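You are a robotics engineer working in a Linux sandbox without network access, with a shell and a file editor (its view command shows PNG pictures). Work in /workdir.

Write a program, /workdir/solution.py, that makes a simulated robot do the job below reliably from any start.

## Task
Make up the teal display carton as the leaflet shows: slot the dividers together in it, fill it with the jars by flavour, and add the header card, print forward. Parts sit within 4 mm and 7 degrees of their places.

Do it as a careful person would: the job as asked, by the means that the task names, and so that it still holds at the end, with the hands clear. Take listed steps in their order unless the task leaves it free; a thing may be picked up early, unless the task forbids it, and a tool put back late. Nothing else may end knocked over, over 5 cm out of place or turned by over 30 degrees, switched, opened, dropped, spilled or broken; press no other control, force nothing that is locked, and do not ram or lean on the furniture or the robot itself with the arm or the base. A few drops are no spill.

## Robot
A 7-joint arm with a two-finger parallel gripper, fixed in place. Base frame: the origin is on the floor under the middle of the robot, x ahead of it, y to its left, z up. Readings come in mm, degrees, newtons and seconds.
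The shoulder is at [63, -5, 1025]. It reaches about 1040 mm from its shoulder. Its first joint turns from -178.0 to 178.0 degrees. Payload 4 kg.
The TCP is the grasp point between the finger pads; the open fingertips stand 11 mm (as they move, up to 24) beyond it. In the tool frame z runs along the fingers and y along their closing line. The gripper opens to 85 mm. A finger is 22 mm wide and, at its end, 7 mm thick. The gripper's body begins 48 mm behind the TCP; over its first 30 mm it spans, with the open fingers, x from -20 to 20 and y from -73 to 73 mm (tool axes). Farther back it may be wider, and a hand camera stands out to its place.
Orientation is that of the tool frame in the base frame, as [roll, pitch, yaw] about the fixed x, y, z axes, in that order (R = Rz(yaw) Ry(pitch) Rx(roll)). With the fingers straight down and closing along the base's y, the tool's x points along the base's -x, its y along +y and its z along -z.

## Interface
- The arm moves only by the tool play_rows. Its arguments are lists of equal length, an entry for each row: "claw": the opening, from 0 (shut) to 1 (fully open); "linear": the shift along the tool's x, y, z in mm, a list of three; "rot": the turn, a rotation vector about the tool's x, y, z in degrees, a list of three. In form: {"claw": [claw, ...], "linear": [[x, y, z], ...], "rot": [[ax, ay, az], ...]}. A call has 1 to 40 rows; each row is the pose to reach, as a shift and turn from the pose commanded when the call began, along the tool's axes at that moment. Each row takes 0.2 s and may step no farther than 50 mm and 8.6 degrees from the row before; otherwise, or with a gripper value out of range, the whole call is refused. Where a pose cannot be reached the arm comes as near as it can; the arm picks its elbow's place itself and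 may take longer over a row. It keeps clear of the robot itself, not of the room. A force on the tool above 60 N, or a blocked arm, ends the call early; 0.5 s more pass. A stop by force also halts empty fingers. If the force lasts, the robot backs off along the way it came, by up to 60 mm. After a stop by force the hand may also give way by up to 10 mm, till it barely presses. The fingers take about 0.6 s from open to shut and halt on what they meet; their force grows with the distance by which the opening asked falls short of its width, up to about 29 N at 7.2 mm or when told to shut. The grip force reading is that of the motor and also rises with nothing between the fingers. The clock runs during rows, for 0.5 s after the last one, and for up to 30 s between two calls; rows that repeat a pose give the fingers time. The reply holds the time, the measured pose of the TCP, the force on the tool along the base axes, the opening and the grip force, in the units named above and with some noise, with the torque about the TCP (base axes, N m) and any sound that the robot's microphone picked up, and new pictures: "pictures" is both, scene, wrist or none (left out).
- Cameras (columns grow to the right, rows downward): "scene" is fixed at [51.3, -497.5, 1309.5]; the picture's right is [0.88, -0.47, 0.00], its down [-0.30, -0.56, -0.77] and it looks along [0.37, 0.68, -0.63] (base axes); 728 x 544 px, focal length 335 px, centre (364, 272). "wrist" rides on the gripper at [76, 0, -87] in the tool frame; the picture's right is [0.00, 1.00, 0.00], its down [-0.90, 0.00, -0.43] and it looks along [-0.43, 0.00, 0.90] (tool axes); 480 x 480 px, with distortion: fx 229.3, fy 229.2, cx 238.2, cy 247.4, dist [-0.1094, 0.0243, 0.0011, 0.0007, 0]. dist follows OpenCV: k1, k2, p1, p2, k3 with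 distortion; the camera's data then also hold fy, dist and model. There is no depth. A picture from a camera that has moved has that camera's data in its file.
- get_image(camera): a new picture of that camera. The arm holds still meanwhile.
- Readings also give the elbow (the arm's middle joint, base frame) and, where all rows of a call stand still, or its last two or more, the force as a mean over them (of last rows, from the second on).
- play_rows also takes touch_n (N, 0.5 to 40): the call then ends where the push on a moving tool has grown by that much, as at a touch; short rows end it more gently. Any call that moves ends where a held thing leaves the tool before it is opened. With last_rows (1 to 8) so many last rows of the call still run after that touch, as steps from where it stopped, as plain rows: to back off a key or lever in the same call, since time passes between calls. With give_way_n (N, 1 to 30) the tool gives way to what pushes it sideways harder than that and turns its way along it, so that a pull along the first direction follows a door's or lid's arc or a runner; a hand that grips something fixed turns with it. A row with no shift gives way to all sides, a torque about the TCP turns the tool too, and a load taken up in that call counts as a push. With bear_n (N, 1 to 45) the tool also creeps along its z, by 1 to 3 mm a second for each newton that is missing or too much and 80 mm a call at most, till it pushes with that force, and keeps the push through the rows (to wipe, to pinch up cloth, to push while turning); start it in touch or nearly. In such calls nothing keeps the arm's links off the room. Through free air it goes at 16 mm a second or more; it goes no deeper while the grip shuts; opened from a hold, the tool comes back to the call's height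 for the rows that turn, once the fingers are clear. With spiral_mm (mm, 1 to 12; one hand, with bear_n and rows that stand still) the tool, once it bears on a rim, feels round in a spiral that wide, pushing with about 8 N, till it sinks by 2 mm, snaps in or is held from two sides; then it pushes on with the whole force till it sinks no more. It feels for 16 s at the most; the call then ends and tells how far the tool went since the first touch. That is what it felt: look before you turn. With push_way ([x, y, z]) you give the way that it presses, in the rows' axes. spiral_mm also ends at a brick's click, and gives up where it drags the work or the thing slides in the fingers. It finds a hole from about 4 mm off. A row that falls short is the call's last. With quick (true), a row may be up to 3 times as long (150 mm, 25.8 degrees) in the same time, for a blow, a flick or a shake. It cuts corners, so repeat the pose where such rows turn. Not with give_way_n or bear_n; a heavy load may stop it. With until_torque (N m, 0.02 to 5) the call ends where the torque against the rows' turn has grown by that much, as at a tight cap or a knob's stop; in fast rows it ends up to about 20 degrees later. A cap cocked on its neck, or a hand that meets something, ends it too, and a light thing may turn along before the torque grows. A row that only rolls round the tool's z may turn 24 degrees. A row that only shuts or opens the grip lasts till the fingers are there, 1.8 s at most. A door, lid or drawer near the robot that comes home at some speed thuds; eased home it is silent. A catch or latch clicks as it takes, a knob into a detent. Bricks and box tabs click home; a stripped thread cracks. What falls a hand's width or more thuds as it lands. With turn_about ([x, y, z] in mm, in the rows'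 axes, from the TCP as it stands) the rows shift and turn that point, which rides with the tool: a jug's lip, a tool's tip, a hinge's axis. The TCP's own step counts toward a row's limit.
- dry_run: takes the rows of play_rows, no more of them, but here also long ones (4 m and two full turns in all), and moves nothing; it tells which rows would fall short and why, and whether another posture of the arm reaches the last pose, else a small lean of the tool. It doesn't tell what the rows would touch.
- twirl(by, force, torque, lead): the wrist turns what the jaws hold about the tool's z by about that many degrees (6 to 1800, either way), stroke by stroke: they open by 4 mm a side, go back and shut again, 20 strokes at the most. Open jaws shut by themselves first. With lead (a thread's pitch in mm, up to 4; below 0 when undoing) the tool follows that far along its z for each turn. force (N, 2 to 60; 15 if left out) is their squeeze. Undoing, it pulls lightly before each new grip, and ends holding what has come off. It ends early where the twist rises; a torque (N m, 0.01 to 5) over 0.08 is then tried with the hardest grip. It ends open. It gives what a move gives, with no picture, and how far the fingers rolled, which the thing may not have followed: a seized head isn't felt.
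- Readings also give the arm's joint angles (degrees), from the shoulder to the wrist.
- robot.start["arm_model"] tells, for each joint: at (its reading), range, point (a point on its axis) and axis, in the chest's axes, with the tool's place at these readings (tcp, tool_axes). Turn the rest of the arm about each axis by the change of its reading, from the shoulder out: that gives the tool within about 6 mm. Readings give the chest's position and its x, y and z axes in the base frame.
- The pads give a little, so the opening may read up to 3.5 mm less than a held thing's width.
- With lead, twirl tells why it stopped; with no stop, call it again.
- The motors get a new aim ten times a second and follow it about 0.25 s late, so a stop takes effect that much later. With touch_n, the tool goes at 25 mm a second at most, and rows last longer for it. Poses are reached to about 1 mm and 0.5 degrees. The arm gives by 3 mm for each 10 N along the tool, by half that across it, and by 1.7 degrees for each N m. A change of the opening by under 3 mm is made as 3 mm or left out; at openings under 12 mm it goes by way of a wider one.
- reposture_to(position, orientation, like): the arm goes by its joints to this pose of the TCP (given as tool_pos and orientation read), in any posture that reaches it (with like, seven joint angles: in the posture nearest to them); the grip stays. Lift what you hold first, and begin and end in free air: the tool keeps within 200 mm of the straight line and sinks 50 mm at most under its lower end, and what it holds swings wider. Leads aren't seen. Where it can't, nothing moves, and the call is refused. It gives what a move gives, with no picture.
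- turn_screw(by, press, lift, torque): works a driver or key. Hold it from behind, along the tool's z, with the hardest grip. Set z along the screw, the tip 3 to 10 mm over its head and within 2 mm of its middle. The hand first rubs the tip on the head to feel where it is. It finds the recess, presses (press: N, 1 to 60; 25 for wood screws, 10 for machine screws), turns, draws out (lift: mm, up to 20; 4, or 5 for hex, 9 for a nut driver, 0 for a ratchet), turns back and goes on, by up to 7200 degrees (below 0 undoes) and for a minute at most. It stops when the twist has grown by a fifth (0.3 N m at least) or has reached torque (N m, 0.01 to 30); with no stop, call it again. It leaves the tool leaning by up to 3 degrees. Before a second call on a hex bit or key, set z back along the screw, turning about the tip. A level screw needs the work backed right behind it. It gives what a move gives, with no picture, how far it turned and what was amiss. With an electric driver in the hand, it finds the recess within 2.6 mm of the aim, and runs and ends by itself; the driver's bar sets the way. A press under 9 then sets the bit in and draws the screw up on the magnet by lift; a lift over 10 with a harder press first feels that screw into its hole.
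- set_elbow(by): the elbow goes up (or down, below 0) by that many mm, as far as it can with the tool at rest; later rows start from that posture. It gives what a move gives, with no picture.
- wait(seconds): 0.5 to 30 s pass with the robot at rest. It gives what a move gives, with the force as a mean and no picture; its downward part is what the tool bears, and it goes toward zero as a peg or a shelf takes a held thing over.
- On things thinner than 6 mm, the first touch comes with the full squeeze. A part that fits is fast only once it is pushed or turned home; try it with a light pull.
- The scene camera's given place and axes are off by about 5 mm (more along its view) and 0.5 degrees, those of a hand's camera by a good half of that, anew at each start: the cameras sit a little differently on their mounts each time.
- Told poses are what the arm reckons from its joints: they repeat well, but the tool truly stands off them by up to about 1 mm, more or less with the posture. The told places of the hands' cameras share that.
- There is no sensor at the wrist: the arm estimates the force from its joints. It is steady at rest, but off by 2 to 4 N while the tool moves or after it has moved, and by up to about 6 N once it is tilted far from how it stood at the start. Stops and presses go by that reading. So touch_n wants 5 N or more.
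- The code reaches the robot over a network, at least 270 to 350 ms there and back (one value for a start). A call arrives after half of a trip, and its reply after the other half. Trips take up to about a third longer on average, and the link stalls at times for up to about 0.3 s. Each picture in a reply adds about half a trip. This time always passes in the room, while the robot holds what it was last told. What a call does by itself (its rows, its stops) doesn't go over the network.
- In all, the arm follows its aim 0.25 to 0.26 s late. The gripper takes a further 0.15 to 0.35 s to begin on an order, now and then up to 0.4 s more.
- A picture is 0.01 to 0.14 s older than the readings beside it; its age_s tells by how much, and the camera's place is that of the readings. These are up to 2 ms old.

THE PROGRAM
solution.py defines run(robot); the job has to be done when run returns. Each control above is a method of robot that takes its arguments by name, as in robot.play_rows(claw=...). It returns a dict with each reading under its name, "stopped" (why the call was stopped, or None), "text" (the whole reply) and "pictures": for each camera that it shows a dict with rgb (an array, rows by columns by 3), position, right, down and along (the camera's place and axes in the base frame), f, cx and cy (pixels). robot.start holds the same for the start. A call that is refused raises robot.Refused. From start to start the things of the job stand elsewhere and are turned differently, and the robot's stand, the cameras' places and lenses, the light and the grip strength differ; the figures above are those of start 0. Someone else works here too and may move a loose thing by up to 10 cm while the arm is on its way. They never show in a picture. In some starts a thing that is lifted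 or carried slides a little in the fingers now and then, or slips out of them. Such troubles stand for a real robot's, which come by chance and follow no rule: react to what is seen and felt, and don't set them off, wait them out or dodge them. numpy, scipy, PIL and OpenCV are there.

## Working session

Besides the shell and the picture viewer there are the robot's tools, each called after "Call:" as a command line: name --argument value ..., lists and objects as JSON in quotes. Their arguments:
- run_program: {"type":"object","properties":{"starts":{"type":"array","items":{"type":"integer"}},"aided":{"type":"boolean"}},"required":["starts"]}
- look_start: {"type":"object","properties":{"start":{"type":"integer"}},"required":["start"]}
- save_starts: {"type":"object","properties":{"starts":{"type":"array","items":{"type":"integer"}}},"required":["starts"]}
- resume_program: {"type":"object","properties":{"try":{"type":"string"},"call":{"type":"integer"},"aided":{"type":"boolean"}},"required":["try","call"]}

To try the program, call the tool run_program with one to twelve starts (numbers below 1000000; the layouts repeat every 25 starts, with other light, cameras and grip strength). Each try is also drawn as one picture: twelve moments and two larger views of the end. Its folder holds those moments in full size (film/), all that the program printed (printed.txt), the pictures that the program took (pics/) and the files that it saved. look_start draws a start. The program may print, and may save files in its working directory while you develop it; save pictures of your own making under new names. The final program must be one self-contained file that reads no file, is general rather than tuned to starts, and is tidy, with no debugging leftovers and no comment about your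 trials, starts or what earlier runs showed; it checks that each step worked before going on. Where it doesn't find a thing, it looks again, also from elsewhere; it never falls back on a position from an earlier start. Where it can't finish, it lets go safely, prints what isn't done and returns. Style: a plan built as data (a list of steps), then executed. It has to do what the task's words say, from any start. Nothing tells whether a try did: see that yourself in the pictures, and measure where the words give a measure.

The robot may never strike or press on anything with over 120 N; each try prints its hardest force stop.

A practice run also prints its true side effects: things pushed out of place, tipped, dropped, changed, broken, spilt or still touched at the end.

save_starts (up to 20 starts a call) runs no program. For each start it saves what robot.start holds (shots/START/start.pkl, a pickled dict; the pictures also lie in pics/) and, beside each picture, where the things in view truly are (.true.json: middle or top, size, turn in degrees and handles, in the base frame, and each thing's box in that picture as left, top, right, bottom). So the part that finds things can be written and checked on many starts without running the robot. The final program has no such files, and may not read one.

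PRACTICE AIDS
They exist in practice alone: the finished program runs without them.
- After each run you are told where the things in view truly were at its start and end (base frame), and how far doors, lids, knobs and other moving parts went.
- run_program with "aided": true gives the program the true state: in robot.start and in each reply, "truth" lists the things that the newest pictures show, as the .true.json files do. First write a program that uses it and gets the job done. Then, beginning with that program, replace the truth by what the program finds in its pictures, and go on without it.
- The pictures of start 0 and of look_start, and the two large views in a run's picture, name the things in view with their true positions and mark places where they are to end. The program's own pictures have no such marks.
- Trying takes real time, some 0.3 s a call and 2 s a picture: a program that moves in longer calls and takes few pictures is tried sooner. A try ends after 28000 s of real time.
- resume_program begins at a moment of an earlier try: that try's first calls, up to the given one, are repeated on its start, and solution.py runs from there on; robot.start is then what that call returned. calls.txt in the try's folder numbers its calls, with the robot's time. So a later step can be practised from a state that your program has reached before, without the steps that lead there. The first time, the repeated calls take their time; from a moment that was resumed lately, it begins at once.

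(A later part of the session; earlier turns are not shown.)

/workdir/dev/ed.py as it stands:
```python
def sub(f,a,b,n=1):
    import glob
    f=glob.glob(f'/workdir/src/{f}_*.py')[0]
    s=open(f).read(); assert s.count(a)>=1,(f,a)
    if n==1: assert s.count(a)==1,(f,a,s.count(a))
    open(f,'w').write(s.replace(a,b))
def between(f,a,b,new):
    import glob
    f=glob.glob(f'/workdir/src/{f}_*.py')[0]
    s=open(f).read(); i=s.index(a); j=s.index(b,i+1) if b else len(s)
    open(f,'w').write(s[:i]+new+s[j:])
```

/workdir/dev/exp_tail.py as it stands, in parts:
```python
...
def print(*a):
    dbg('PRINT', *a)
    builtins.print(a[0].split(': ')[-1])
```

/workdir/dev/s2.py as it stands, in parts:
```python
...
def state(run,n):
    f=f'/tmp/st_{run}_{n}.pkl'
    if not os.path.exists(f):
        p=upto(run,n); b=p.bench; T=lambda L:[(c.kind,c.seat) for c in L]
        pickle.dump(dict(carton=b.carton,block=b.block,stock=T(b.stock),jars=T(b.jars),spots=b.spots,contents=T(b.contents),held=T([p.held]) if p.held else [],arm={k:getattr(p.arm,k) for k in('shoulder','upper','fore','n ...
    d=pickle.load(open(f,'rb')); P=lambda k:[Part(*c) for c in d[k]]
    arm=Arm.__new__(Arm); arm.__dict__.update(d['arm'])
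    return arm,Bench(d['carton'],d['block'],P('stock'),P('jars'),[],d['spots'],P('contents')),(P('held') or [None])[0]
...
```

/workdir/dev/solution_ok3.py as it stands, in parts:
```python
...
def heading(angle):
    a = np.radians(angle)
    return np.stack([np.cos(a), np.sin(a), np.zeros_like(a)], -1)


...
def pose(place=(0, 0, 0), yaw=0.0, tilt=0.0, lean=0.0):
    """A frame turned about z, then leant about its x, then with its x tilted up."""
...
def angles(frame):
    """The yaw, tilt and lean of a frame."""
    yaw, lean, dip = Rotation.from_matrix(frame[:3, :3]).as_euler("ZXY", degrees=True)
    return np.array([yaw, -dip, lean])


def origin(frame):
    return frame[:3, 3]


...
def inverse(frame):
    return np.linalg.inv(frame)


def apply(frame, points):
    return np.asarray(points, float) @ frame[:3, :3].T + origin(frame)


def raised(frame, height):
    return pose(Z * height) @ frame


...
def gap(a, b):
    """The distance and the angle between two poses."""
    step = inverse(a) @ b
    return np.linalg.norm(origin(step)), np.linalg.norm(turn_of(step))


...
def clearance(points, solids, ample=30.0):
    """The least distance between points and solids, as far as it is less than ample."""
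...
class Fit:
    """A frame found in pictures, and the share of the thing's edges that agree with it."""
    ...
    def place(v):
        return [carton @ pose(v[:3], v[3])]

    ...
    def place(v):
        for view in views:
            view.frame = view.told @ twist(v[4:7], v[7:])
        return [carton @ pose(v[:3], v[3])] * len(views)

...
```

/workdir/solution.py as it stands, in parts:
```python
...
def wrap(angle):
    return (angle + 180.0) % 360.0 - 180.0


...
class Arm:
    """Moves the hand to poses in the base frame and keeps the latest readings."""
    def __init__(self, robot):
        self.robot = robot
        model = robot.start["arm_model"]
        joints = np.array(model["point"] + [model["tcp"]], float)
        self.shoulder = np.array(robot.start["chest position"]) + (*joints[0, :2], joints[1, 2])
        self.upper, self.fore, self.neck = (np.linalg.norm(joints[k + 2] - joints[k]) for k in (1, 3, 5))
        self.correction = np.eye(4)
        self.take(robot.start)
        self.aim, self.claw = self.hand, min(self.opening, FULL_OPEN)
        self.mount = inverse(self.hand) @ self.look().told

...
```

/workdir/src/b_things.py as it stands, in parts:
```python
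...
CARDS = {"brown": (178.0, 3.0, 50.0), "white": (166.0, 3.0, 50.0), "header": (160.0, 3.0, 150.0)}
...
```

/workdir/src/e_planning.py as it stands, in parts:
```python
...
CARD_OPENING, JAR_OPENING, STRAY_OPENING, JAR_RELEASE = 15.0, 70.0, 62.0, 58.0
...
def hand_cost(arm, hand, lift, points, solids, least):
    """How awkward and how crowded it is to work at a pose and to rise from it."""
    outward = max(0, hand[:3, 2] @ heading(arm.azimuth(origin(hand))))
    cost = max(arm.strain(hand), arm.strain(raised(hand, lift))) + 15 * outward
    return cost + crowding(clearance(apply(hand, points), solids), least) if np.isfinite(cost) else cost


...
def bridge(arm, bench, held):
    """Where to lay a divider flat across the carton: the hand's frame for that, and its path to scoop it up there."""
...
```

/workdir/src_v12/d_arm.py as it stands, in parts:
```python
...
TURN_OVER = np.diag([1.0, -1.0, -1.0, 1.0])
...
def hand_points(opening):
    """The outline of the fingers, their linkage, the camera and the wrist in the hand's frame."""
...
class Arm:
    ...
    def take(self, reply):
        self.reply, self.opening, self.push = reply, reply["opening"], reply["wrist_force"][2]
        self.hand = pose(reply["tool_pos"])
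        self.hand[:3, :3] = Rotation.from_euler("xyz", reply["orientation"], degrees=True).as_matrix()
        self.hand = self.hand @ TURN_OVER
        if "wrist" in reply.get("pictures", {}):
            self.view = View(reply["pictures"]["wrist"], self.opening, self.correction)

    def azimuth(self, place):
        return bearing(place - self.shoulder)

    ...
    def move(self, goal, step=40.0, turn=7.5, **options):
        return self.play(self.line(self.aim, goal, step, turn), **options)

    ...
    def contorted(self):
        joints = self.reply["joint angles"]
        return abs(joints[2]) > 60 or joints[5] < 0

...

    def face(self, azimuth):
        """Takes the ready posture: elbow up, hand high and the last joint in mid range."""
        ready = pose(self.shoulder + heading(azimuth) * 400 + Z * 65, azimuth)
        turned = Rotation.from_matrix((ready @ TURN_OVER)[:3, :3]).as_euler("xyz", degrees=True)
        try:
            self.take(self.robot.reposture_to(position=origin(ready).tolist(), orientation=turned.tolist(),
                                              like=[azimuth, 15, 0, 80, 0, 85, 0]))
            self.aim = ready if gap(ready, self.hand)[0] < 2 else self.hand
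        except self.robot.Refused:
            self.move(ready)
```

```bash
cd /workdir && cat src/e_planning.py
```

```text
# ----------------------------------------------------------------- planning

CARD_OPENING, JAR_OPENING, STRAY_OPENING, JAR_RELEASE = 15.0, 70.0, 62.0, 58.0
ENTRY = CARTON[2] - CARTON_FLOOR    # a part is so far above its seat when it meets the rim
HOVER = 22.0                        # the room left under what is carried
SAG = 10.0                          # and more in case it has slid in the fingers
SWING = 55.0                        # or still more in case it has swung round in a jam
EDGE_ROOM, EDGE_SQUEEZE = 8.0, 4.0  # a fallen divider is taken by its edges, so lightly that it does not buckle
SCOOP_OPENING, SCOOP_LEAN = 38.0, 45.0


def outline(part):
    """Points on the edges of a part, in the frame of what holds it."""
    wide, deep, tall = part.size
    if part.kind in CARDS:
        return apply(part.seat, box_points((-wide / 2, -deep / 2, 0), (wide / 2, deep / 2, tall), 4))
    return apply(part.seat, np.vstack([heading(np.arange(0, 360, 12)) * wide / 2 + Z * z for z in (0, 25, 50, tall)]))


def plan_route(arm, goal, points, bench, step):
    """Poses that take the hand up, across and down to a goal, clear of a jar wherever one may have been put."""
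    solids, floor = bench.solids(), bench.table + JAR[2]

    def room(hands):
        return clearance(np.vstack([apply(hand, points) for hand in hands]), solids)

    def through(corners, *pace):
        return [arm.within_reach(hand) for a, b in zip(corners, corners[1:]) for hand in arm.line(a, b, *pace)]

    ends = (arm.aim, goal)
    turn, tight = gap(*ends)[1], min(room([goal]), HOVER) - 1.5
    lowest = min(origin(end)[2] for end in ends)
    if np.linalg.norm((origin(goal) - origin(arm.aim))[:2]) > 30 or turn > 20:
        lowest = max(lowest, floor + HOVER - min((points @ end[2, :3]).min() for end in ends))
    for height in lowest + np.arange(0, 300, 15):
        over = [arm.within_reach(raised(end, max(0, height - origin(end)[2]))) for end in ends]
        if room(over) < HOVER - 1 or room([goal] + through([goal, over[1]], 10, 4)) < tight:
            continue
        direct = over[:1] + arm.line(*over, 10, 4)
        middle = direct[len(direct) // 2]
        inward = -heading(arm.azimuth(origin(middle))) * np.clip(220 - arm.spare_reach(middle), 0, 100) / 100
        for detour in (60, 130) if turn > 45 else (0, 60, 130):
            corners = [over[0], arm.within_reach(pose(inward * detour) @ middle), over[1]]
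            across = through(corners, 12, 4)
            if room(over + across) >= HOVER - 1 and all(np.linalg.norm(arm.wrist(hand)) > FOLDED + 30 for hand in across):
                legs = [through(leg, step) for leg in ([ends[0], over[0]], corners, [over[1], goal])]
                return [hand for leg in legs for hand in leg + leg[-1:]]
    raise Setback("no clear way for the hand")


def crowding(room, least):
    """A cost that grows as the room falls toward the least that will do, and is infinite below."""
    return np.inf if room < least else max(0, least + 6 - room) ** 2 / 6


@dataclass(order=True)
class Grip:
    """A way to move a part: the hand's frame in the part's, and the frame in which the part ends."""
    cost: float
    hand: np.ndarray = field(default=None, compare=False)
    seat: np.ndarray = field(default=None, compare=False)


def hand_cost(arm, hand, lift, points, solids, least):
    """How awkward and how crowded it is to work at a pose and to rise from it."""
    outward = max(0, hand[:3, 2] @ heading(arm.azimuth(origin(hand))))
    cost = max(arm.strain(hand), arm.strain(raised(hand, lift))) + 15 * outward
    return cost + crowding(clearance(apply(hand, points), solids), least) if np.isfinite(cost) else cost


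def card_grips(arm, bench, card, holder):
    """The grips by which a card can be drawn out of its holder."""
    length, _, tall = card.size
    frame, solids, points = holder @ upright(card.seat), bench.solids(card), hand_points(CARD_OPENING)
    depth = 22 if card.kind == "header" else 15
    grips = []
    for along, yaw, tilt in itertools.product(np.linspace(-0.3, 0.3, 7) * length, (0, 180), range(-28, 50, 7)):
        grip = pose((along, 0, tall - depth), yaw, tilt) @ pose(Z * 12)
        cost = abs(along) / 15 + (tilt / 25) ** 2 + hand_cost(arm, frame @ grip, 45, points, solids, 2)
        grips.append(Grip(cost, grip))
    return sorted(grip for grip in grips if np.isfinite(grip.cost))


def deepened(kind, hand):
    """A hand's frame on a card.  On the tall header it is taken down as far as the hand's body allows."""
    points = hand_points(0)
    room = clearance(apply(hand, points[points[:, 2] >= 48]), [Solid(pose(), CARDS[kind])])
    return raised(hand, min(8 - room, 0)) if kind == "header" else hand


def card_placing(arm, holder, seats, grips, solids, lift=95):
    """The best of the grips for setting a card into one of the seats of a holder."""
    points, best = hand_points(CARD_OPENING), Grip(np.inf)
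    for grip, seat in itertools.product(grips, seats):
        if grip.cost < best.cost:
            cost = grip.cost + hand_cost(arm, holder @ seat @ grip.hand, lift, points, solids, 2)
            best = min(best, Grip(cost, grip.hand, seat))
    return best


def seats_of(goal):
    """A divider may go in either way round; the header may not."""
    return [goal.seat] if goal.kind == "header" else [goal.seat, goal.seat @ pose(yaw=180)]


def best_heading(arm, foot, grip, yaws, opening, solids, least):
    """The cost and the yaw of the best way to hold a jar that stands at foot."""
    points = hand_points(opening)
    solids = [solid for solid in solids if solid.distance(origin(foot) + Z * 20) < 170]
    return min((hand_cost(arm, foot @ pose(yaw=yaw) @ grip, JAR[2] + HOVER, points, solids, least), yaw) for yaw in yaws)


def jar_hold(tilt):
    return pose(Z * (JAR[2] - 13), tilt=tilt) @ pose(Z * 8)


def jar_placing(arm, bench, goal, hold):
    """The cost and the turn of the best way to set a held jar into its cell."""
    yaws = np.arange(0, 360, 7.5) - yaw_of(hold)
    return best_heading(arm, bench.carton @ goal.seat, hold, yaws, JAR_RELEASE, bench.solids(goal), -1.5)


def jar_grip(arm, bench, jar, goal, opening):
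    grips = []
    for tilt in (12, 18, 24, 30, 36):
        hold = jar_hold(tilt)
        cost, yaw = best_heading(arm, jar.seat, hold, np.arange(0, 360, 10), opening, bench.solids(jar), (opening - 60) / 3)
        grips.append(Grip(cost + jar_placing(arm, bench, goal, hold)[0] + tilt / 12, pose(yaw=yaw) @ hold))
    return min(grips)


def stray_grips(arm, bench, jar, least):
    """The grips by which a stray jar can be taken up, each with the turn about its axis that brings the hand into line."""
    solids, points, grips = bench.solids(), hand_points(STRAY_OPENING), []
    for yaw, tilt in itertools.product(range(0, 360, 12), range(-150, 151, 15)):
        turn = pose(yaw=yaw, tilt=tilt) @ pose(Z * 8)
        _, roll, steepness, _ = jar.seat[2] @ turn
        for height in (26, 42, 58, 72) if steepness > 0.6 and abs(roll) < 0.22 else ():
            hand = jar.seat @ raised(turn, height)
            shallow = jar.solid().distance(apply(hand, Z * 22)) > -5
            if shallow and clearance(apply(hand, points), [bench.table_top(), jar.solid()]) > 4:
                cost = hand_cost(arm, hand, JAR[2], points, solids, least) + abs(height - 45) / 15
                grips.append(Grip(cost + 6 * abs(roll) + 4 * (1 - steepness), raised(turn, height), pose(yaw=-yaw)))
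    return sorted(grips)


def stray_placing(arm, bench, jar, grips, seats):
    """The best of the grips for setting a stray jar down in one of the seats."""
    solids, points, best = bench.solids(), hand_points(STRAY_OPENING), Grip(np.inf)
    for grip, seat in itertools.product(grips, seats):
        placed = replace(jar, seat=seat @ grip.seat)
        hand = placed.seat @ grip.hand
        cost = grip.cost + 4 * (1 - hand[2, 2])
        if cost < best.cost and hand[2, 2] > 0.2 and clearance(apply(hand, points), [bench.table_top()]) > 9:
            cost += hand_cost(arm, hand, JAR[2] + HOVER, points, solids, 4) + crowding(clearance(outline(placed), solids), 4)
            best = min(best, Grip(cost, grip.hand, placed.seat))
    return best


def rescue_grip(arm, bench, jar, least):
    """The best way to stand a stray jar on a free spot, or else to lay it down where that is much easier."""
    bench = replace(bench, strays=[other for other in bench.strays if other is not jar])
    stands = [spot @ pose(yaw=yaw) for spot in bench.free_spots()[:3] for yaw in range(0, 360, 20)]
    grips = stray_grips(arm, bench, jar, least)
    best = stray_placing(arm, bench, jar, grips, stands)
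    for stand in stands if best.cost > 18 else ():
        lying = replace(jar, seat=stand @ pose(Z * JAR[0] / 2, tilt=90) @ pose(-Z * JAR[2] / 2))
        laying = stray_placing(arm, bench, jar, grips, [lying.seat, lying.seat @ pose(yaw=180)])
        if laying.cost + 14 < best.cost:
            standing = stray_placing(arm, bench, lying, stray_grips(arm, bench, lying, 4), stands)
            best = min(best, replace(laying, cost=laying.cost + 6 + standing.cost))
    return best


def reach_cost(arm, hand, opening, solids):
    """How awkward and how crowded it is to come to a pose along the fingers and to shut them a little."""
    if hand[2, 2] < 0.55:
        return np.inf
    points = hand_points(opening)
    tips = points[points[:, 2] < 1 - fingertip(opening)]
    points = np.vstack([points, points[points[:, 2] < 10] * (1, 0.8, 1)] + [tips + Z * back for back in range(3, 46, 3)])
    return hand_cost(arm, hand, 60, points + 2 * Z, solids, 0.3) + 6 * (1 - hand[2, 2])


def scooping(rest, lean):
    """The hand whose lower finger holds up the top edge of a divider that leans so far from a rest."""
    top = rest @ pose(lean=-lean) @ pose((0, 1.5, ENTRY), lean=lean - SCOOP_LEAN)
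    return top @ pose((0, -SCOOP_OPENING / 2, fingertip(SCOOP_OPENING) - 27))


def scoop_path(rest, yaw):
    """The hand gets a finger under a divider that lies flat and rolls it up."""
    path = [pose(rest[:3, 1] * 7) @ scooping(rest, 90) @ pose(Z * back) for back in range(60, -1, -15)]
    return [hand @ pose(yaw=yaw) for hand in path + [scooping(rest, lean) for lean in np.linspace(90, SCOOP_LEAN, 10)]]


def bridge(arm, bench, held):
    """Where to lay a divider flat across the carton: the hand's frame for that, and its path to scoop it up there."""
    solids, points, best = bench.solids(), hand_points(SCOOP_OPENING), (np.inf, None, None)
    half = np.arange(15, held.size[0] / 2 - 6)
    under = np.array([[[(s * x, y, -1) for x in half] for s in (-1, 1)] for y in (-8, 15, 38)])
    for yaw, x, y in itertools.product(range(0, 360, 15), CELL * np.array([0, -0.5, 0.5, -1, 1]), range(5, 100, 10)):
        rest = bench.carton @ pose(yaw=yaw) @ pose((x, -y, CARTON[2]))
        hand = rest @ pose(2 * Z, lean=-90) @ inverse(held.seat)
        if room_at(apply(rest, under), solids).min(-1).max() < 0 and clearance(apply(raised(hand, 8), outline(held)), solids) > 7:
            for path in (scoop_path(rest, 0), scoop_path(rest, 180)):
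                cost = (max(hand_cost(arm, stage, 40, points, solids, 3) for stage in (*path[4:6], path[-1]))
                        + hand_cost(arm, raised(hand, 10), 60, hand_points(JAR_RELEASE), solids, -1))
                best = min(best, (cost, hand, path), key=lambda way: way[0])
    return best[1:]


def width_across(kind, hand):
    """How wide a card is between the fingers of a hand, given in its frame."""
    return np.abs(hand[:3, 1]) @ CARDS[kind]


def edge_grips(arm, bench, card, room=EDGE_ROOM):
    """The grips from edge to edge on a divider that lies on its back.  Level fingers get lowest at an edge on the table."""
    solids, grips = [solid for solid in bench.solids() + [bench.table_top()] if solid.distance(card.middle) < 250], []
    for along, yaw in itertools.product(np.linspace(-0.42, 0.42, 9) * card.size[0], (0, 180)):
        face = pose((along, 0, card.size[2] / 2), lean=90) @ pose(yaw=yaw)
        level = np.clip(-np.degrees(np.arctan2(*(card.seat @ face)[2, 1:3])), -36, 36)
        for tilt, lean in itertools.product(range(-36, 37, 12), (level, *range(-20, 21, 10))):
            grip = face @ pose(tilt=tilt, lean=lean)
            width = width_across(card.kind, grip)
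            grip = grip @ pose(Z * (fingertip(width) - width / 2 * np.tan(np.radians(abs(lean)))))
            cost = abs(along) / 20 + abs(tilt) / 10 + (lean / 20) ** 2
            grips.append(Grip(cost + reach_cost(arm, card.seat @ grip, width + room, solids), grip))
    return sorted(grip for grip in grips if np.isfinite(grip.cost))


def card_shoves(bench, card):
    """The ways to shove a fallen divider by an edge: a little along its length, or else until it lies flat on the table.

    Each is a cost, the place pushed, the shift and the divider as it ends.  It may nudge loose jars, but nothing else.
    """
    length, _, tall = card.size
    flat = pose((*card.middle[:2], bench.table + 2), yaw_of(card.seat), lean=-90) @ pose(-Z * tall / 2)
    core = box_points((5 - length / 2, -1, 5), (length / 2 - 5, 1, tall - 5), 5)
    for (x, z), distance in itertools.product(((1, 0), (-1, 0), (0, 1), (0, -1)), (12, 18, 24, 30, 38, 50, 70, 100)):
        shift = heading(bearing(card.seat[:3, :3] @ (x, 0, z))) * distance
        moved = replace(card, seat=pose(shift) @ (card.seat if x and distance < 40 else flat))
        way = np.vstack([apply(moved.seat, core)] + [apply(card.seat, core) + shift * k for k in np.arange(0, 1, 3 / distance)])
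        nudge = max(0, -clearance(way * (1, 1, 0) + Z * (bench.table + 40), [jar.solid() for jar in bench.jars]))
        if (nudge < 18 and clearance(way + 5 * Z, replace(bench, jars=[]).solids()) > 0.5
                and bench.margin(moved.middle) > min(bench.margin(card.middle), 0) - 15):
            yield distance / 8 + nudge / 3, apply(card.seat, (-x * length / 2, 0, (1 - z) * tall / 2)), shift, moved


def card_shove(arm, bench, card):
    """The first and last pose of the shut fingers as they shove a fallen divider to where it can be gripped."""
    solids, points, best = bench.solids(), hand_points(0), Grip(np.inf)
    for cost, edge, shift, moved in sorted(card_shoves(bench, card), key=lambda shove: shove[0]):
        if cost < best.cost:
            cost += min(edge_grips(arm, bench, moved, 2 * EDGE_ROOM), default=Grip(np.inf)).cost
        for side, tilt, lean in itertools.product((90, -90), range(-30, 31, 15), range(-24, 25, 12)) if cost < best.cost else ():
            path = [pose(edge + (shift + 5 * unit(shift)) * k - 13 * unit(shift), bearing(shift) + side, tilt, lean)
                    @ pose(Z * fingertip(0)) for k in (0, 0.5, 1)]
            effort = max(hand_cost(arm, raised(hand, 4), 45, points, solids, 1) for hand in path)
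            best = min(best, Grip(cost + effort + abs(tilt) / 15 + abs(lean) / 5, path[0], path[-1]))
    return best.hand, best.seat


def face_grips(arm, bench, card):
    """The usual grips, as far as they can be had on a card that stands askew."""
    solids = bench.solids() + [bench.table_top()]
    return [grip for grip in card_grips(arm, bench, Part(card.kind, pose()), card.seat)
            if np.isfinite(reach_cost(arm, card.seat @ grip.hand, CARD_OPENING, solids))]


def carton_draw(arm, bench):
    """The least pull of the carton toward the robot after which the header can be put in."""
    grips, inward = card_grips(arm, bench, bench.card("header"), bench.block), -heading(arm.azimuth(origin(bench.carton)))
    costs = [(card_placing(arm, pose(inward * pull) @ bench.carton, [HEADER.seat], grips, []).cost
              + (6 + pull / 30 if pull else 0), pull) for pull in range(0, 161, 20)]
    return inward * min(costs)[1]


def block_path(block, pull, turn):
    """The frames of the block as it is drawn toward its front and turned on the way."""
    return list(itertools.accumulate([block] + [pose((0, -pull / 12, 0), turn / 12)] * 12, np.matmul))


def block_draw(arm, bench):
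    """The least pull and turn of the block after which the header can be taken out of it."""
    others = replace(bench, block=None).solids()
    points = np.vstack([outline(card) for card in bench.stock] + [box_points((-50, -100, 0), (50, 100, 22), 5)])
    least, best = min(8, clearance(apply(bench.block, points), others) - 1), (np.inf, 0, 0)
    draws = [(pull, turn) for pull in (0, 14, 26, 38) for turn in (0, -7, 7, -14, 14, -21, 21) if abs(turn) <= pull]
    for pull, turn in draws:
        effort = 5 + pull / 20 + abs(turn) / 10 if pull else 0
        path = block_path(bench.block, pull, turn)
        if effort < best[0] and clearance(np.vstack([apply(frame, points) for frame in path[::3]]), others) >= least:
            grips = card_grips(arm, replace(bench, block=path[-1]), bench.card("header"), path[-1])
            best = min(best, (effort + card_placing(arm, path[-1], SPARE_SLOTS, grips, []).cost, pull, turn))
    return best[1:]
```

```bash
cd /workdir && sed -n 385,440p src/c_vision.py && cat dev/s2.py dev/ed.py && grep -n "def room_at" -A12 src/*.py && grep -n "def parts" -A12 src/b_things.py
```

```text
    """The block's frame, the frames of its cards and the share of each card's edges that agree.

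    Each card may slide along its slot and lean in it.
    """
    starts = [search_lean(views[0], block, card.seat) if card.kind == "header" else upright(card.seat) for card in cards]

    def seats(v):
        return [leaning(seat @ pose(X * slide), lean) for seat, (slide, lean) in zip(starts, v[3:].reshape(-1, 2))]

    def base(v):
        return block @ pose((v[0], v[1], 0), v[2])

    bodies = [Solid(block @ seat, card.size) for card, seat in zip(cards, starts)]
    sights = [(view, in_sight(view, body.frame, card_edges(card.kind, apply(inverse(body.frame), view.eye)),
                              [other for other in bodies if other is not body] + list(solids), 1.0))
              for view in views for card, body in zip(cards, bodies)]
    spread = np.array([4, 4, 3] + [v for card in cards for v in ((2.0, 3.0) if card.kind == "header" else (0.7, 0.6))])
    values, agreed, expected = fit_edges(sights, lambda v: [base(v) @ seat for seat in seats(v)] * len(views),
                                         spread, (5, 3, 2))
    agreed, expected = (count.reshape(len(views), -1).sum(0) for count in (agreed, expected))
    return base(values), seats(values), agreed / np.maximum(expected, 8)


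def search_card(views, kind, planes, shifts, span, depth, solids):
    """The frame of a card that stands in one of some planes, with two places, a span apart, each raised by up to depth."""
    def fit(plane, *start):
        def place(v):
            along, left, right, lean, across, yaw = v + (*start, 0, 0)
            frame = pose((along, across, (left + right) / 2), yaw, np.degrees((right - left) / span))
            return [plane @ leaning(frame, lean)] * len(views)

        guess = place(np.zeros(6))[0]
        sights = [(view, in_sight(view, guess, card_edges(kind, apply(inverse(guess), view.eye)), solids, 2.0)) for view in views]
        values, agreed, expected = fit_edges(sights, place, np.array([4, 6, 6, 2, 1, 1.0]), (7, 4, 2))
        return Fit((agreed / np.maximum(expected, 16)).mean() - np.abs(start).sum() / 1000, place(values)[0])

    heights, leans = np.linspace(0, depth, 1 + round(depth / 14)), (-2.5, 2.5) if kind == "header" else (0,)
    return max(itertools.starmap(fit, itertools.product(planes, shifts, heights, heights, leans)))


class Lid:
    """A round top found in views.  Glare may bleach it, so its hue is also taken from its side, which the table warms."""

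    def __init__(self, views, place, score):
        samples = []
        for view in views:
            sight = unit(view.eye - place)
            top = 13 * heading(np.arange(0, 360, 30))
            side = LID_RADIUS * heading(bearing(sight) + np.linspace(-45, 45, len(top))) - 7 * Z
            for points, weight, warmth in ((top, 1.0, 0), (side, 0.35 * ramp(sight[2], 0.98, 0.93), 10)):
                pixels = view.project(place + points)
                hue, saturation, value = hsv(view.colours(pixels))
                seen = view.shows(pixels) & (weight > 0) & (value > 0.15)
                samples.append((hue + warmth * ramp(value, 1, 0.7), saturation * seen, weight * (0.03 + ramp(value, 0.99, 0.93))))
        hue, saturation, trust = np.hstack(samples)
        weights = saturation ** 2 * trust + 1e-9
from replay import *
import time,pickle,os
def state(run,n):
    f=f'/tmp/st_{run}_{n}.pkl'
    if not os.path.exists(f):
        p=upto(run,n); b=p.bench; T=lambda L:[(c.kind,c.seat) for c in L]
        pickle.dump(dict(carton=b.carton,block=b.block,stock=T(b.stock),jars=T(b.jars),spots=b.spots,contents=T(b.contents),held=T([p.held]) if p.held else [],arm={k:getattr(p.arm,k) for k in('shoulder','upper','fore','neck','aim','hand')}),open(f,'wb'))
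    d=pickle.load(open(f,'rb')); P=lambda k:[Part(*c) for c in d[k]]
    arm=Arm.__new__(Arm); arm.__dict__.update(d['arm'])
    return arm,Bench(d['carton'],d['block'],P('stock'),P('jars'),[],d['spots'],P('contents')),(P('held') or [None])[0]
if __name__=='__main__':
    arm,bench,held=state('066_start781',41)
    solids, points = bench.solids(), hand_points(SCOOP_OPENING)
    half = np.arange(15, held.size[0] / 2 - 6)
    under = np.array([[[(s * x, y, -1) for x in half] for s in (-1, 1)] for y in (-8, 15, 38)])
    for yaw, x, y in itertools.product(range(0, 360, 15), CELL * np.array([0, -0.5, 0.5, -1, 1]), range(5, 100, 10)):
        rest = bench.carton @ pose(yaw=yaw) @ pose((x, -y, CARTON[2]))
        hand = rest @ pose(2 * Z, lean=-90) @ inverse(held.seat)
        if room_at(apply(rest, under), solids).min(-1).max() < 0:
            print(yaw,x,y,round(clearance(apply(raised(hand, 8), outline(held)), solids),1),[np.round(max(hand_cost(arm, stage, 40, points, solids, 3) for stage in (*path[4:6], path[-1]))) for path in (scoop_path(rest, 0), scoop_path(rest, 180))],
              np.round(arm.wrist_angles(hand)), round(clearance(apply(raised(hand,10),hand_points(JAR_RELEASE)),solids)))
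def sub(f,a,b,n=1):
    import glob
    f=glob.glob(f'/workdir/src/{f}_*.py')[0]
    s=open(f).read(); assert s.count(a)>=1,(f,a)
    if n==1: assert s.count(a)==1,(f,a,s.count(a))
    open(f,'w').write(s.replace(a,b))
def between(f,a,b,new):
    import glob
    f=glob.glob(f'/workdir/src/{f}_*.py')[0]
    s=open(f).read(); i=s.index(a); j=s.index(b,i+1) if b else len(s)
    open(f,'w').write(s[:i]+new+s[j:])
src/a_geometry.py:109:def room_at(points, solids):
src/a_geometry.py-110-    """The distance from each point to the nearest solid."""
src/a_geometry.py-111-    return np.min([solid.distance(points) for solid in solids], 0)
src/a_geometry.py-112-
src/a_geometry.py-113-
src/a_geometry.py-114-def clearance(points, solids, ample=30.0):
src/a_geometry.py-115-    """The least distance between points and solids, as far as it is less than ample."""
src/a_geometry.py-116-    least = ample
src/a_geometry.py-117-    for solid in solids:
src/a_geometry.py-118-        low = points[points[:, 2] < origin(solid.frame)[2] + solid.size[2] + ample]
src/a_geometry.py-119-        least = solid.distance(low).min(initial=least)
src/a_geometry.py-120-    return least
src/a_geometry.py-121-
128:    def parts(self, without=None):
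129-        groups = ((self.carton, self.contents), (self.block, self.stock), (np.eye(4), self.jars + self.strays))
130-        return [part.solid(holder) for holder, parts in groups if holder is not None
131-                for part in parts if part is not without]
132-
133-    def walls(self):
134-        wide, deep, tall = CARTON
135-        side, back, front = wide / 2 - INSIDE, deep / 2 - GRID_Y - INSIDE, deep / 2 + GRID_Y - INSIDE
136-        return [Solid(self.carton @ pose((x, y, 0)), (*size, tall)) for x, y, size in (
137-            ((side - wide) / 2, 0, (side, deep)), ((wide - side) / 2, 0, (side, deep)),
138-            (0, (deep - back) / 2, (wide, back)), (0, (front - deep) / 2, (wide, front)))]
139-
140-    def table_top(self):
```

```bash
cd /workdir && ls -d */066* 066* 2>/dev/null; D=$(ls -d */066_start783 066_start783 2>/dev/null | head -1); grep -n -i "repost" $D/calls.txt | cut -c1-220; cat $D/printed.txt | grep -i "could" | head; cat dev/short.sh; cat build.py; grep -n "def pose" -A8 src/a_geometry.py
```

```text
runs/066_start781
runs/066_start782
runs/066_start783
runs/066_start785
runs/066_start786
runs/066_start788
3:3 6.4 s reposture_to
20:20 69.3 s reposture_to
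28:28 105.6 s reposture_to
35:35 155.6 s reposture_to
cd /workdir; python3 build.py "$1" >/dev/null; cat dev/short_tail.py >> solution.py
import glob,sys,re
final='final' in sys.argv
src=''.join(open(f).read() for f in sorted(glob.glob('/workdir/src/[a-y]_*.py')))
if final: src=''.join(l for l in src.splitlines(True) if not l.rstrip().endswith('#dbg'))
else:
    src+=open('/workdir/src/z_debug.py').read()
    src+="DROP = dict(slide={}, first=0.25, lose=0.4, seed=0, jar=0, card=0, most=6, rows=lambda n: (3, n - 4))\n"+''.join(f'DROP.update({a})\n' for a in sys.argv[1:])
compile(src,'solution.py','exec')
open('/workdir/solution.py','w').write(src.rstrip()+'\n'); print(len(src.splitlines()),'lines')
41:def pose(place=(0, 0, 0), yaw=0.0, tilt=0.0, lean=0.0):
42-    """A frame turned about z, then leant about its x, then with its x tilted up."""
43-    (ca, ct, cl), (sa, st, sl) = (f(np.radians([yaw, tilt, lean])) for f in (np.cos, np.sin))
44-    frame = np.eye(4)
45-    frame[:3, :3] = (np.array([[ca, -sa, 0], [sa, ca, 0], [0, 0, 1]])
46-                     @ np.array([[1, 0, 0], [0, cl, -sl], [0, sl, cl]])
47-                     @ np.array([[ct, 0, -st], [0, 1, 0], [st, 0, ct]]))
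48-    frame[:3, 3] = place
49-    return frame
```

```bash
cd /workdir && sed -n 1,60p src/z_debug.py | head -70; sed -n 28,70p runs/066_start783/calls.txt | cut -c1-100 | tr '\n' ';'
```

```text
import pickle, time, traceback, builtins, warnings
warnings.filterwarnings("ignore", "Gimbal")
np.set_printoptions(suppress=True, precision=2, linewidth=250)
_LOG = [None]
def _fmt(x):
    if isinstance(x, np.ndarray) and x.shape == (4, 4):
        return '<' + ' '.join(f'{v:.1f}' for v in origin(x)) + '|' + ' '.join(f'{v:.1f}' for v in angles(x)) + '>'
    if isinstance(x, np.ndarray) and x.ndim == 1:
        return '[' + ' '.join(f'{v:.2f}'.rstrip('0').rstrip('.') for v in x) + ']'
    if isinstance(x, (float, np.floating)):
        return f'{x:.2f}'
    return str(x)
def dbg(*a):
    if _LOG[0]: builtins.print(*map(_fmt, a), file=_LOG[0])
def print(*a, **k):
    dbg('PRINT', *a); builtins.print(*a, **k)
class Recorder:
    def __init__(s, robot):
        s._r = robot; s.start = robot.start; s.Refused = robot.Refused; s.n = 0; s.seen = {}; s.last = robot.start; s.drops = 0; s.rng = np.random.default_rng(int(time.time() * 1000) + int(robot.start['tool_pos'][0] * 1000) % 9973)
        s.replay = type(robot).__name__ == 'Replay'
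        if not s.replay:
            _LOG[0] = open('log.txt', 'w', buffering=1)
            s.f = open('replies.pkl', 'wb'); s.save('start', {}, robot.start)
        s.truth(robot.start)
    def save(s, name, kw, r):
        if s.replay: return
        r = dict(r)
        r['pictures'] = {c: dict(p, rgb=cv2.imencode('.png', np.asarray(p['rgb']))[1]) for c, p in (r.get('pictures') or {}).items()}
        pickle.dump((name, kw, r), s.f); s.f.flush()
    def truth(s, r):
        t = r.get('truth') or []
        if isinstance(t, dict): t = t.get('things', [])
        for x in t:
            key = (x['name'], tuple(x.get('centre', ())), x.get('yaw'), x.get('tilt'))
            if key not in s.seen and any(w in x['name'] for w in ('jar', 'strip', 'header', 'carton')):
                s.seen[key] = 1; dbg('      TRUE', *key)
    def inject(s, kw):
        n = len(kw['claw']); op = s.last['opening']
        p = DROP['jar'] if 45 < op < 53 else DROP['card'] if 1 < op < 5 else 0
        if DROP.get('once'):
            pk = _PK[0]; key = (pk.held and pk.held.kind, len(pk.bench.contents))
            p = DROP['once'].get(key[1], 0) if key[0] in ('brown', 'white') and key not in s.seen and 'touch_n' not in kw and n > 10 else 0
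            if p: s.seen[key] = 1
        if kw['claw'][0] == 0 and 'touch_n' not in kw and n > 10 and s.drops < DROP['most'] and s.rng.random() < p:
            k = int(s.rng.integers(*DROP['rows'](n))); m = min(n, k + 7); s.drops += 1
            dbg('INJECT', k, n)
            r = dict(s._r.play_rows(claw=[0] * k + [(op + 14) / 85] * (m - k), linear=kw['linear'][:m], rot=kw['rot'][:m], pictures='wrist'))
            r['stopped'] = 'the held thing left the tool'
            return r
        return s._r.play_rows(**kw)
    def __getattr__(s, name):
        f = getattr(s._r, name)
        def call(**kw):
            r = s.inject(kw) if name == 'play_rows' and not s.replay else f(**kw)
            s.last = r if 'opening' in r else s.last; s.n += 1; s.save(name, kw, r)
            if 'tool_pos' in r:
                dbg(f'  #{s.n}', name[:5], len(kw.get('claw', ())), 'T' * ('touch_n' in kw) + 'P' * bool(r.get('pictures')), f"t{r['time']:.0f}", np.array(r['tool_pos']), 'F', np.array(r['wrist_force']), 'op', r['opening'],
                    'q', np.round(r['joint angles']), (r['stopped'] or '')[:70], r.get('sound') or '')
            else:
28 105.6 s reposture_to;29 108.3 s play_rows;30 115.0 s play_rows;31 134.4 s play_rows;32 138.0 s play_rows;33 142.3 s play_rows;34 144.8 s play_rows;35 155.6 s reposture_to;36 159.9 s play_rows;37 192.5 s play_rows;38 196.2 s play_rows;39 200.3 s play_rows;40 232.7 s play_rows;41 236.1 s play_rows;42 239.3 s play_rows;43 242.7 s play_rows;44 244.4 s play_rows;45 246.9 s play_rows;46 249.6 s play_rows;47 250.6 s play_rows;48 251.8 s play_rows;49 253.0 s play_rows;50 254.2 s play_rows;51 255.4 s play_rows;52 256.6 s play_rows;53 261.0 s play_rows;54 265.1 s play_rows;55 269.0 s play_rows;56 272.4 s play_rows;57 276.4 s play_rows;58 279.8 s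 play_rows;59 283.9 s play_rows;60 288.2 s play_rows;61 291.7 s play_rows;62 295.2 s play_rows;63 298.3 s play_rows;64 307.1 s play_rows;65 312.5 s play_rows;66 314.1 s play_rows;67 315.9 s play_rows;68 321.6 s play_rows;
```

```bash
cd /workdir && grep -E "^  #(2[6-9]|3[0-9]|4[0-4]) " runs/066_start783/log.txt | sed -E 's/ F \[[^]]*\]//' | cut -c1-150
```

```text
  #26 play_ 22 P t98 [368.5 535.7 893.5] op 0.00 q [23 73 -69 50 24 82 88]  
  #27 play_ 7  t100 [368.3 535.1 1070] op 0.00 q [32 63 -70 26 20 105 84]  
  #28 repos 0  t106 [260.3 346.2 1090.5] op 0.00 q [58 12 -3 85 1 83 -0]  
  #29 play_ 9 P t108 [254.6 477 951.5] op 0.00 q [43 21 -22 110 -13 24 38]  
  #30 play_ 15 P t115 [133.7 574.6 893.8] op 0.00 q [106 46 7 80 40 63 -114]  
  #31 play_ 5 P t134 [77.2 619.3 875.1] op 0.00 q [113 60 9 60 39 77 -118]  
  #32 play_ 11 P t138 [143.8 535.5 897.8] op 0.00 q [93 28 -2 115 76 26 -109]  
  #33 play_ 15 P t142 [299.4 543.4 898.2] op 0.00 q [34 47 -24 81 155 -52 -82]  
  #34 play_ 7  t145 [299.3 543 1069.2] op 0.00 q [37 36 -22 66 155 -74 -95]  
  #35 repos 0  t156 [222.1 365.9 1089.6] op 0.00 q [63 12 -4 85 1 83 -1]  
  #36 play_ 17 P t160 [330 588.6 897.7] op 0.00 q [42 66 -27 37 -12 88 105]  
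  #37 play_ 8 P t192 [330.7 532 865.1] op 0.00 q [29 67 -31 56 -21 78 114]  
  #38 play_ 13 P t196 [230.6 471.1 889.5] op 0.00 q [16 39 -50 122 -55 4 106]  
  #39 play_ 15 P t200 [76.9 554.7 889.5] op 0.00 q [82 55 -52 88 -100 -89 44]  
  #40 play_ 7  t233 [76.6 554.3 1069.6] op 58.50 q [81 42 -58 73 -108 -102 64]  
  #41 play_ 11  t236 [71.9 399.9 1090.5] op 58.50 q [41 44 -100 83 -135 -102 135]  
  #42 play_ 12  t239 [160.7 614.6 818.6] op 58.50 q [58 71 -73 83 -88 -82 156]  
  #43 play_ 13 T t243 [178.2 625.9 773.6] op 58.50 q [58 75 -69 81 -85 -78 156]  
  #44 play_ 2  t244 [178 625.9 773.8] op 50.00 q [58 75 -69 81 -85 -78 156]  
```

```bash
cd /workdir/dev && python3 - <<'E'
from ed import *
between('d','    def face(self, azimuth):',None,'''    def reposture(self, hand):
        """Goes to a pose with the elbow up and the last joint in mid range.  Tells whether it could."""
        turned = Rotation.from_matrix((hand @ TURN_OVER)[:3, :3]).as_euler("xyz", degrees=True)
        try:
            self.take(self.robot.reposture_to(position=origin(hand).tolist(), orientation=turned.tolist(),
                                              like=[self.azimuth(origin(hand)), 15, 0, 80, 0, 85, 0]))
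        except self.robot.Refused:
            return False
        self.aim = hand if gap(hand, self.hand)[0] < 2 else self.hand
        return True

    def face(self, azimuth):
        """Takes the ready posture, hand high.  The forearm turns over most easily while the wrist is nearly straight."""
        ready = pose(self.shoulder + heading(azimuth) * 400 + Z * 65, azimuth)
        straight = ready @ pose(Z * self.neck, tilt=55) @ pose(-Z * self.neck)
        if self.reposture(ready):
            return
        if self.contorted():
            self.move(straight)
            self.reposture(straight)
        self.move(ready)

''')
sub('c','''        return Fit((agreed / np.maximum(expected, 16)).mean() - np.abs(start).sum() / 1000, place(values)[0])
''','''        vacant = clearance(apply(place(values)[0], Z * (CARDS[kind][2] - 8))[None], solids) > 1
        return Fit(vacant * (agreed / np.maximum(expected, 16)).mean() - np.abs(start).sum() / 1000, place(values)[0])
''')
sub('e','''                cost = (max(hand_cost(arm, stage, 40, points, solids, 3) for stage in (*path[4:6], path[-1]))
                        + hand_cost(arm, raised(hand, 10), 60, hand_points(JAR_RELEASE), solids, -1))
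''','''                cost = (max(hand_cost(arm, stage, 40, points, solids, 3) for stage in (*path[4:6], path[-1]))
                        + min(z + hand_cost(arm, raised(hand, z), 60, hand_points(JAR_RELEASE), solids, -1) for z in (10, 18, 26)))
''')
E
cd .. && tail -c 200 src/d_arm.py | cat -A | tail -4; python3 build.py && cd dev && python3 - <<'E'
from s2 import *
arm,bench,held=state('066_start781',41)
t=time.time();h,p=bridge(arm,bench,held);print(time.time()-t,h is not None and (origin(h),angles(h),origin(inverse(bench.carton)@h@held.seat)))
E
grep -n "^CARDS\|^BLOCK\|^CARTON\|^CELL\|^HEADER\|^DIVIDERS\|^PLAN" -A2 ../src/b_things.py | head -50
```

```text
            self.move(straight)$
            self.reposture(straight)$
        self.move(ready)$
$
2434 lines
1.0197563171386719 (array([ 584.83, -262.73,  805.96]), array([11.93,  0.26, 20.25]), array([-67.18, -67.18,  56.  ]))
4:CARTON = (186.0, 184.0, 54.0)
5:CARTON_FLOOR = 4.0
6:CELL = 57.0                     # pitch of the cells
7-GRID_Y = -4.0                   # middle of the cells in the carton
8-INSIDE = 84.0                   # half the width of the carton's inside
9:HEADER_Y = 86.0                 # the slot in the back wall
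10-SLOT = 4.0                      # width of grooves and slots
11:BLOCK = (100.0, 200.0, 22.0)    # the slotted block that holds the cards
12:BLOCK_PITCH, BLOCK_FLOOR = 41.0, 6.0
13-JAR = (50.0, 50.0, 84.0)
14-LID_RADIUS = 24.0
15:CARDS = {"brown": (178.0, 3.0, 50.0), "white": (166.0, 3.0, 50.0), "header": (160.0, 3.0, 150.0)}
16-KIT = ("brown", "brown", "white", "white", "header")    # in the block, front to back
17-LID_HUES = {"orange": 38.0, "lemon": 57.0, "guava": 123.0}
--
76:HEADER = packed("header", 0, HEADER_Y)
77-
78:PLAN = [
79-    Step("find the carton", "measure_carton"),
80-    Step("find the cards and the jars", "survey"),
```

```bash
cd /workdir && python3 build.py >/dev/null && cat >> solution.py <<'E'

def run(robot):
    arm = Arm(robot)
    print(arm.reply["joint angles"])
    _t = arm.take
    def take(r):
        _t(r); print(np.round(r["tool_pos"]), np.round(r["joint angles"]), r["stopped"])
    arm.take = take
    arm.face(arm.azimuth(origin(arm.aim)))
E
```

```text
(no output)
```

Call:
resume_program --try "066_start783" --call 40

```text
start 783: the program ran to its end; ended at 239 s after 5 calls; force stops 0; side effects: none; picture: runs/067_start783/film.png
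truly, at the start (base frame, mm): display carton middle [446.0, 536.0, 767.0], turned -33.0 degrees; brown divider strip middle [204.0, 643.0, 771.0], turned -56.0 degrees; white divider strip middle [272.0, 688.0, 771.0], turned -56.0 degrees; brown divider strip middle [238.0, 665.0, 771.0], turned -56.0 degrees; white divider strip middle [306.0, 711.0, 771.0], turned -56.0 degrees; header card middle [339.0, 732.0, 821.0], turned -56.0 degrees; orange trial jar middle [69.0, 676.0, 782.0], turned -24.0 degrees; orange trial jar middle [290.0, 380.0, 782.0], turned 30.0 degrees; orange trial jar middle [565.0, 356.0, 782.0], turned 45.0 degrees; lemon trial jar middle [222.0, 432.0, 782.0], turned 43.0 degrees; lemon trial jar middle [483.0, 311.0, 782.0], turned 13.0 degrees; lemon trial jar middle [621.0, 444.0, 782.0], turned -5.0 degrees; guava trial jar middle [162.0, 562.0, 782.0], turned 25.0 degrees; guava trial jar middle [385.0, 291.0, 782.0], turned 51.0 degrees; guava trial jar middle [440.0, 210.0, 782.0], turned 157.0 degrees; slotted block middle [274.0, 690.0, 751.0], turned -56.0 degrees
truly, at the end (base frame, mm): display carton middle [446.0, 536.0, 767.0], turned -33.0 degrees; brown divider strip middle [198.0, 597.0, 757.0], turned -64.0 degrees; white divider strip middle [272.0, 688.0, 771.0], turned -56.0 degrees; brown divider strip middle [238.0, 665.0, 771.0], turned -56.0 degrees; white divider strip middle [306.0, 711.0, 771.0], turned -56.0 degrees; header card middle [339.0, 732.0, 821.0], turned -56.0 degrees; orange trial jar middle [69.0, 676.0, 782.0], turned -24.0 degrees; orange trial jar middle [290.0, 380.0, 782.0], turned 30.0 degrees; orange trial jar middle [565.0, 356.0, 782.0], turned 45.0 degrees; lemon trial jar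 middle [222.0, 432.0, 782.0], turned 43.0 degrees; lemon trial jar middle [483.0, 311.0, 782.0], turned 13.0 degrees; lemon trial jar middle [621.0, 444.0, 782.0], turned -5.0 degrees; guava trial jar middle [162.0, 562.0, 782.0], turned 25.0 degrees; guava trial jar middle [385.0, 291.0, 782.0], turned 51.0 degrees; guava trial jar middle [440.0, 210.0, 782.0], turned 157.0 degrees
[81.2, 42.4, -57.9, 73.2, -108.0, -101.7, 64.2]
[  79.  654. 1223.] [  40.   38.  -92.   83. -103.  -55.  131.] None
[  71.  400. 1090.] [  40.   40.  -95.   84. -139.  -98.  139.] None
```

```bash
cd /workdir && python3 build.py >/dev/null && cat >> solution.py <<'E'

def run(robot):
    arm = Arm(robot)
    _t = arm.take
    def take(r):
        _t(r); print(np.round(r["tool_pos"]), np.round(r["joint angles"]), np.round(r["elbow"]), r["stopped"])
    arm.take = take
    def rep(hand, like):
        turned = Rotation.from_matrix((hand @ TURN_OVER)[:3, :3]).as_euler("xyz", degrees=True)
        try:
            arm.take(robot.reposture_to(position=origin(hand).tolist(), orientation=turned.tolist(), like=like)); arm.aim = arm.hand; return True
        except robot.Refused as e:
            print('refused', e)
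    az = arm.azimuth(origin(arm.aim))
    ready = pose(arm.shoulder + heading(az) * 400 + Z * 65, az)
    straight = ready @ pose(Z * arm.neck, tilt=55) @ pose(-Z * arm.neck)
    rep(ready, [az, 15, 0, 80, 0, 85, 0])
    arm.take(robot.set_elbow(by=300.0))
    if not rep(ready, [az, 15, 0, 80, 0, 85, 0]):
        arm.move(straight)
        arm.take(robot.set_elbow(by=300.0))
        rep(straight, [az, 15, 0, 80, 0, 35, 0])
    rep(ready, [az, 15, 0, 80, 0, 85, 0])
E
```

```text
(no output)
```

Call:
resume_program --try "066_start783" --call 40

```text
start 783: the program ran to its end; ended at 242 s after 8 calls; force stops 0; side effects: none; picture: runs/068_start783/film.png
truly, at the start (base frame, mm): display carton middle [446.0, 536.0, 767.0], turned -33.0 degrees; brown divider strip middle [204.0, 643.0, 771.0], turned -56.0 degrees; white divider strip middle [272.0, 688.0, 771.0], turned -56.0 degrees; brown divider strip middle [238.0, 665.0, 771.0], turned -56.0 degrees; white divider strip middle [306.0, 711.0, 771.0], turned -56.0 degrees; header card middle [339.0, 732.0, 821.0], turned -56.0 degrees; orange trial jar middle [69.0, 676.0, 782.0], turned -24.0 degrees; orange trial jar middle [290.0, 380.0, 782.0], turned 30.0 degrees; orange trial jar middle [565.0, 356.0, 782.0], turned 45.0 degrees; lemon trial jar middle [222.0, 432.0, 782.0], turned 43.0 degrees; lemon trial jar middle [483.0, 311.0, 782.0], turned 13.0 degrees; lemon trial jar middle [621.0, 444.0, 782.0], turned -5.0 degrees; guava trial jar middle [162.0, 562.0, 782.0], turned 25.0 degrees; guava trial jar middle [385.0, 291.0, 782.0], turned 51.0 degrees; guava trial jar middle [440.0, 210.0, 782.0], turned 157.0 degrees; slotted block middle [274.0, 690.0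, 751.0], turned -56.0 degrees
truly, at the end (base frame, mm): display carton middle [446.0, 536.0, 767.0], turned -33.0 degrees; brown divider strip middle [198.0, 597.0, 757.0], turned -64.0 degrees; white divider strip middle [272.0, 688.0, 771.0], turned -56.0 degrees; brown divider strip middle [238.0, 665.0, 771.0], turned -56.0 degrees; white divider strip middle [306.0, 711.0, 771.0], turned -56.0 degrees; header card middle [339.0, 732.0, 821.0], turned -56.0 degrees; orange trial jar middle [69.0, 676.0, 782.0], turned -24.0 degrees; orange trial jar middle [290.0, 380.0, 782.0], turned 30.0 degrees; lemon trial jar middle [222.0, 432.0, 782.0], turned 43.0 degrees; lemon trial jar middle [621.0, 444.0, 782.0], turned -5.0 degrees; guava trial jar middle [162.0, 562.0, 782.0], turned 25.0 degrees
refused it found no way there; nothing moved
[  77.  555. 1069.] [  94.   34.  -28.   74. -124.  -88.   71.] [  48.  232. 1376.] None
refused it found no way there; nothing moved
[  80.  654. 1223.] [  46.   22.  -62.   83. -133.  -36.  146.] [ 173.  103. 1417.] None
[  80.  654. 1222.] [  63.   15.  -34.   84. -158.  -30.  164.] [ 113.   90. 1432.] None
refused it found no way there; nothing moved
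refused it found no way there; nothing moved
```

```bash
cd /workdir && python3 build.py >/dev/null && cat >> solution.py <<'E'

def run(robot):
    arm = Arm(robot)
    _t = arm.take
    def take(r):
        _t(r); print(np.round(r["tool_pos"]), np.round(r["joint angles"]), np.round(r["elbow"]), r["stopped"])
    arm.take = take
    def rep(hand, like, tag):
        turned = Rotation.from_matrix((hand @ TURN_OVER)[:3, :3]).as_euler("xyz", degrees=True)
        try:
            arm.take(robot.reposture_to(position=origin(hand).tolist(), orientation=turned.tolist(), like=[float(v) for v in like])); arm.aim = arm.hand; print('ok', tag); return True
        except robot.Refused as e:
            print('refused', tag)
    print([ (j) for j in robot.start["arm_model"]["range"]])
    az = arm.azimuth(origin(arm.aim))
    R = lambda az, r=400, z=65: pose(arm.shoulder + heading(az) * r + Z * z, az)
    q = np.array(arm.reply["joint angles"])
    for tag, hand, like in (('r480', R(az, 480), [az, 15, 0, 80, 0, 85, 0]), ('z150', R(az, 400, 150), [az, 15, 0, 80, 0, 85, 0]), ('az-20', R(az - 20), [az - 20, 15, 0, 80, 0, 85, 0]), ('az+20', R(az + 20), [az + 20, 15, 0, 80, 0, 85, 0]),
                      ('here', arm.aim, [az, 15, 0, 80, 0, 85, 0]), ('flip', arm.aim, [*q[:4], wrap(q[4] + 180), -q[5], wrap(q[6] + 180)])):
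        if rep(hand, like, tag):
            break
    rep(R(az), [az, 15, 0, 80, 0, 85, 0], 'ready')
E
```

```text
(no output)
```

Call:
resume_program --try "066_start783" --call 40

```text
start 783: the program ran to its end; ended at 245 s after 3 calls; force stops 0; side effects: none; picture: runs/069_start783/film.png
truly, at the start (base frame, mm): display carton middle [446.0, 536.0, 767.0], turned -33.0 degrees; brown divider strip middle [204.0, 643.0, 771.0], turned -56.0 degrees; white divider strip middle [272.0, 688.0, 771.0], turned -56.0 degrees; brown divider strip middle [238.0, 665.0, 771.0], turned -56.0 degrees; white divider strip middle [306.0, 711.0, 771.0], turned -56.0 degrees; header card middle [339.0, 732.0, 821.0], turned -56.0 degrees; orange trial jar middle [69.0, 676.0, 782.0], turned -24.0 degrees; orange trial jar middle [290.0, 380.0, 782.0], turned 30.0 degrees; orange trial jar middle [565.0, 356.0, 782.0], turned 45.0 degrees; lemon trial jar middle [222.0, 432.0, 782.0], turned 43.0 degrees; lemon trial jar middle [483.0, 311.0, 782.0], turned 13.0 degrees; lemon trial jar middle [621.0, 444.0, 782.0], turned -5.0 degrees; guava trial jar middle [162.0, 562.0, 782.0], turned 25.0 degrees; guava trial jar middle [385.0, 291.0, 782.0], turned 51.0 degrees; guava trial jar middle [440.0, 210.0, 782.0], turned 157.0 degrees; slotted block middle [274.0, 690.0, 751.0], turned -56.0 degrees
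truly, at the end (base frame, mm): display carton middle [446.0, 536.0, 767.0], turned -33.0 degrees; brown divider strip middle [198.0, 597.0, 757.0], turned -64.0 degrees; white divider strip middle [272.0, 688.0, 771.0], turned -56.0 degrees; brown divider strip middle [238.0, 665.0, 771.0], turned -56.0 degrees; white divider strip middle [306.0, 711.0, 771.0], turned -56.0 degrees; header card middle [339.0, 732.0, 821.0], turned -56.0 degrees; orange trial jar middle [69.0, 676.0, 782.0], turned -24.0 degrees; orange trial jar middle [290.0, 380.0, 782.0], turned 30.0 degrees; orange trial jar middle [565.0, 356.0, 782.0], turned 45.0 degrees; lemon trial jar middle [222.0, 432.0, 782.0], turned 43.0 degrees; lemon trial jar middle [483.0, 311.0, 782.0], turned 13.0 degrees; lemon trial jar middle [621.0, 444.0, 782.0], turned -5.0 degrees; guava trial jar middle [162.0, 562.0, 782.0], turned 25.0 degrees; guava trial jar middle [385.0, 291.0, 782.0], turned 51.0 degrees; guava trial jar middle [440.0, 210.0, 782.0], turned 157.0 degrees; slotted block middle [275.0, 690.0, 751.0], turned -56.0 degrees
[[-175.0, 175.0], [-126.0, 126.0], [-175.0, 175.0], [2.0, 145.0], [-175.0, 175.0], [-117.0, 117.0], [-175.0, 175.0]]
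[  74.  480. 1090.] [93. 23.  8. 69. -3. 88.  3.] [  57.  165. 1412.] None
ok r480
refused ready
```

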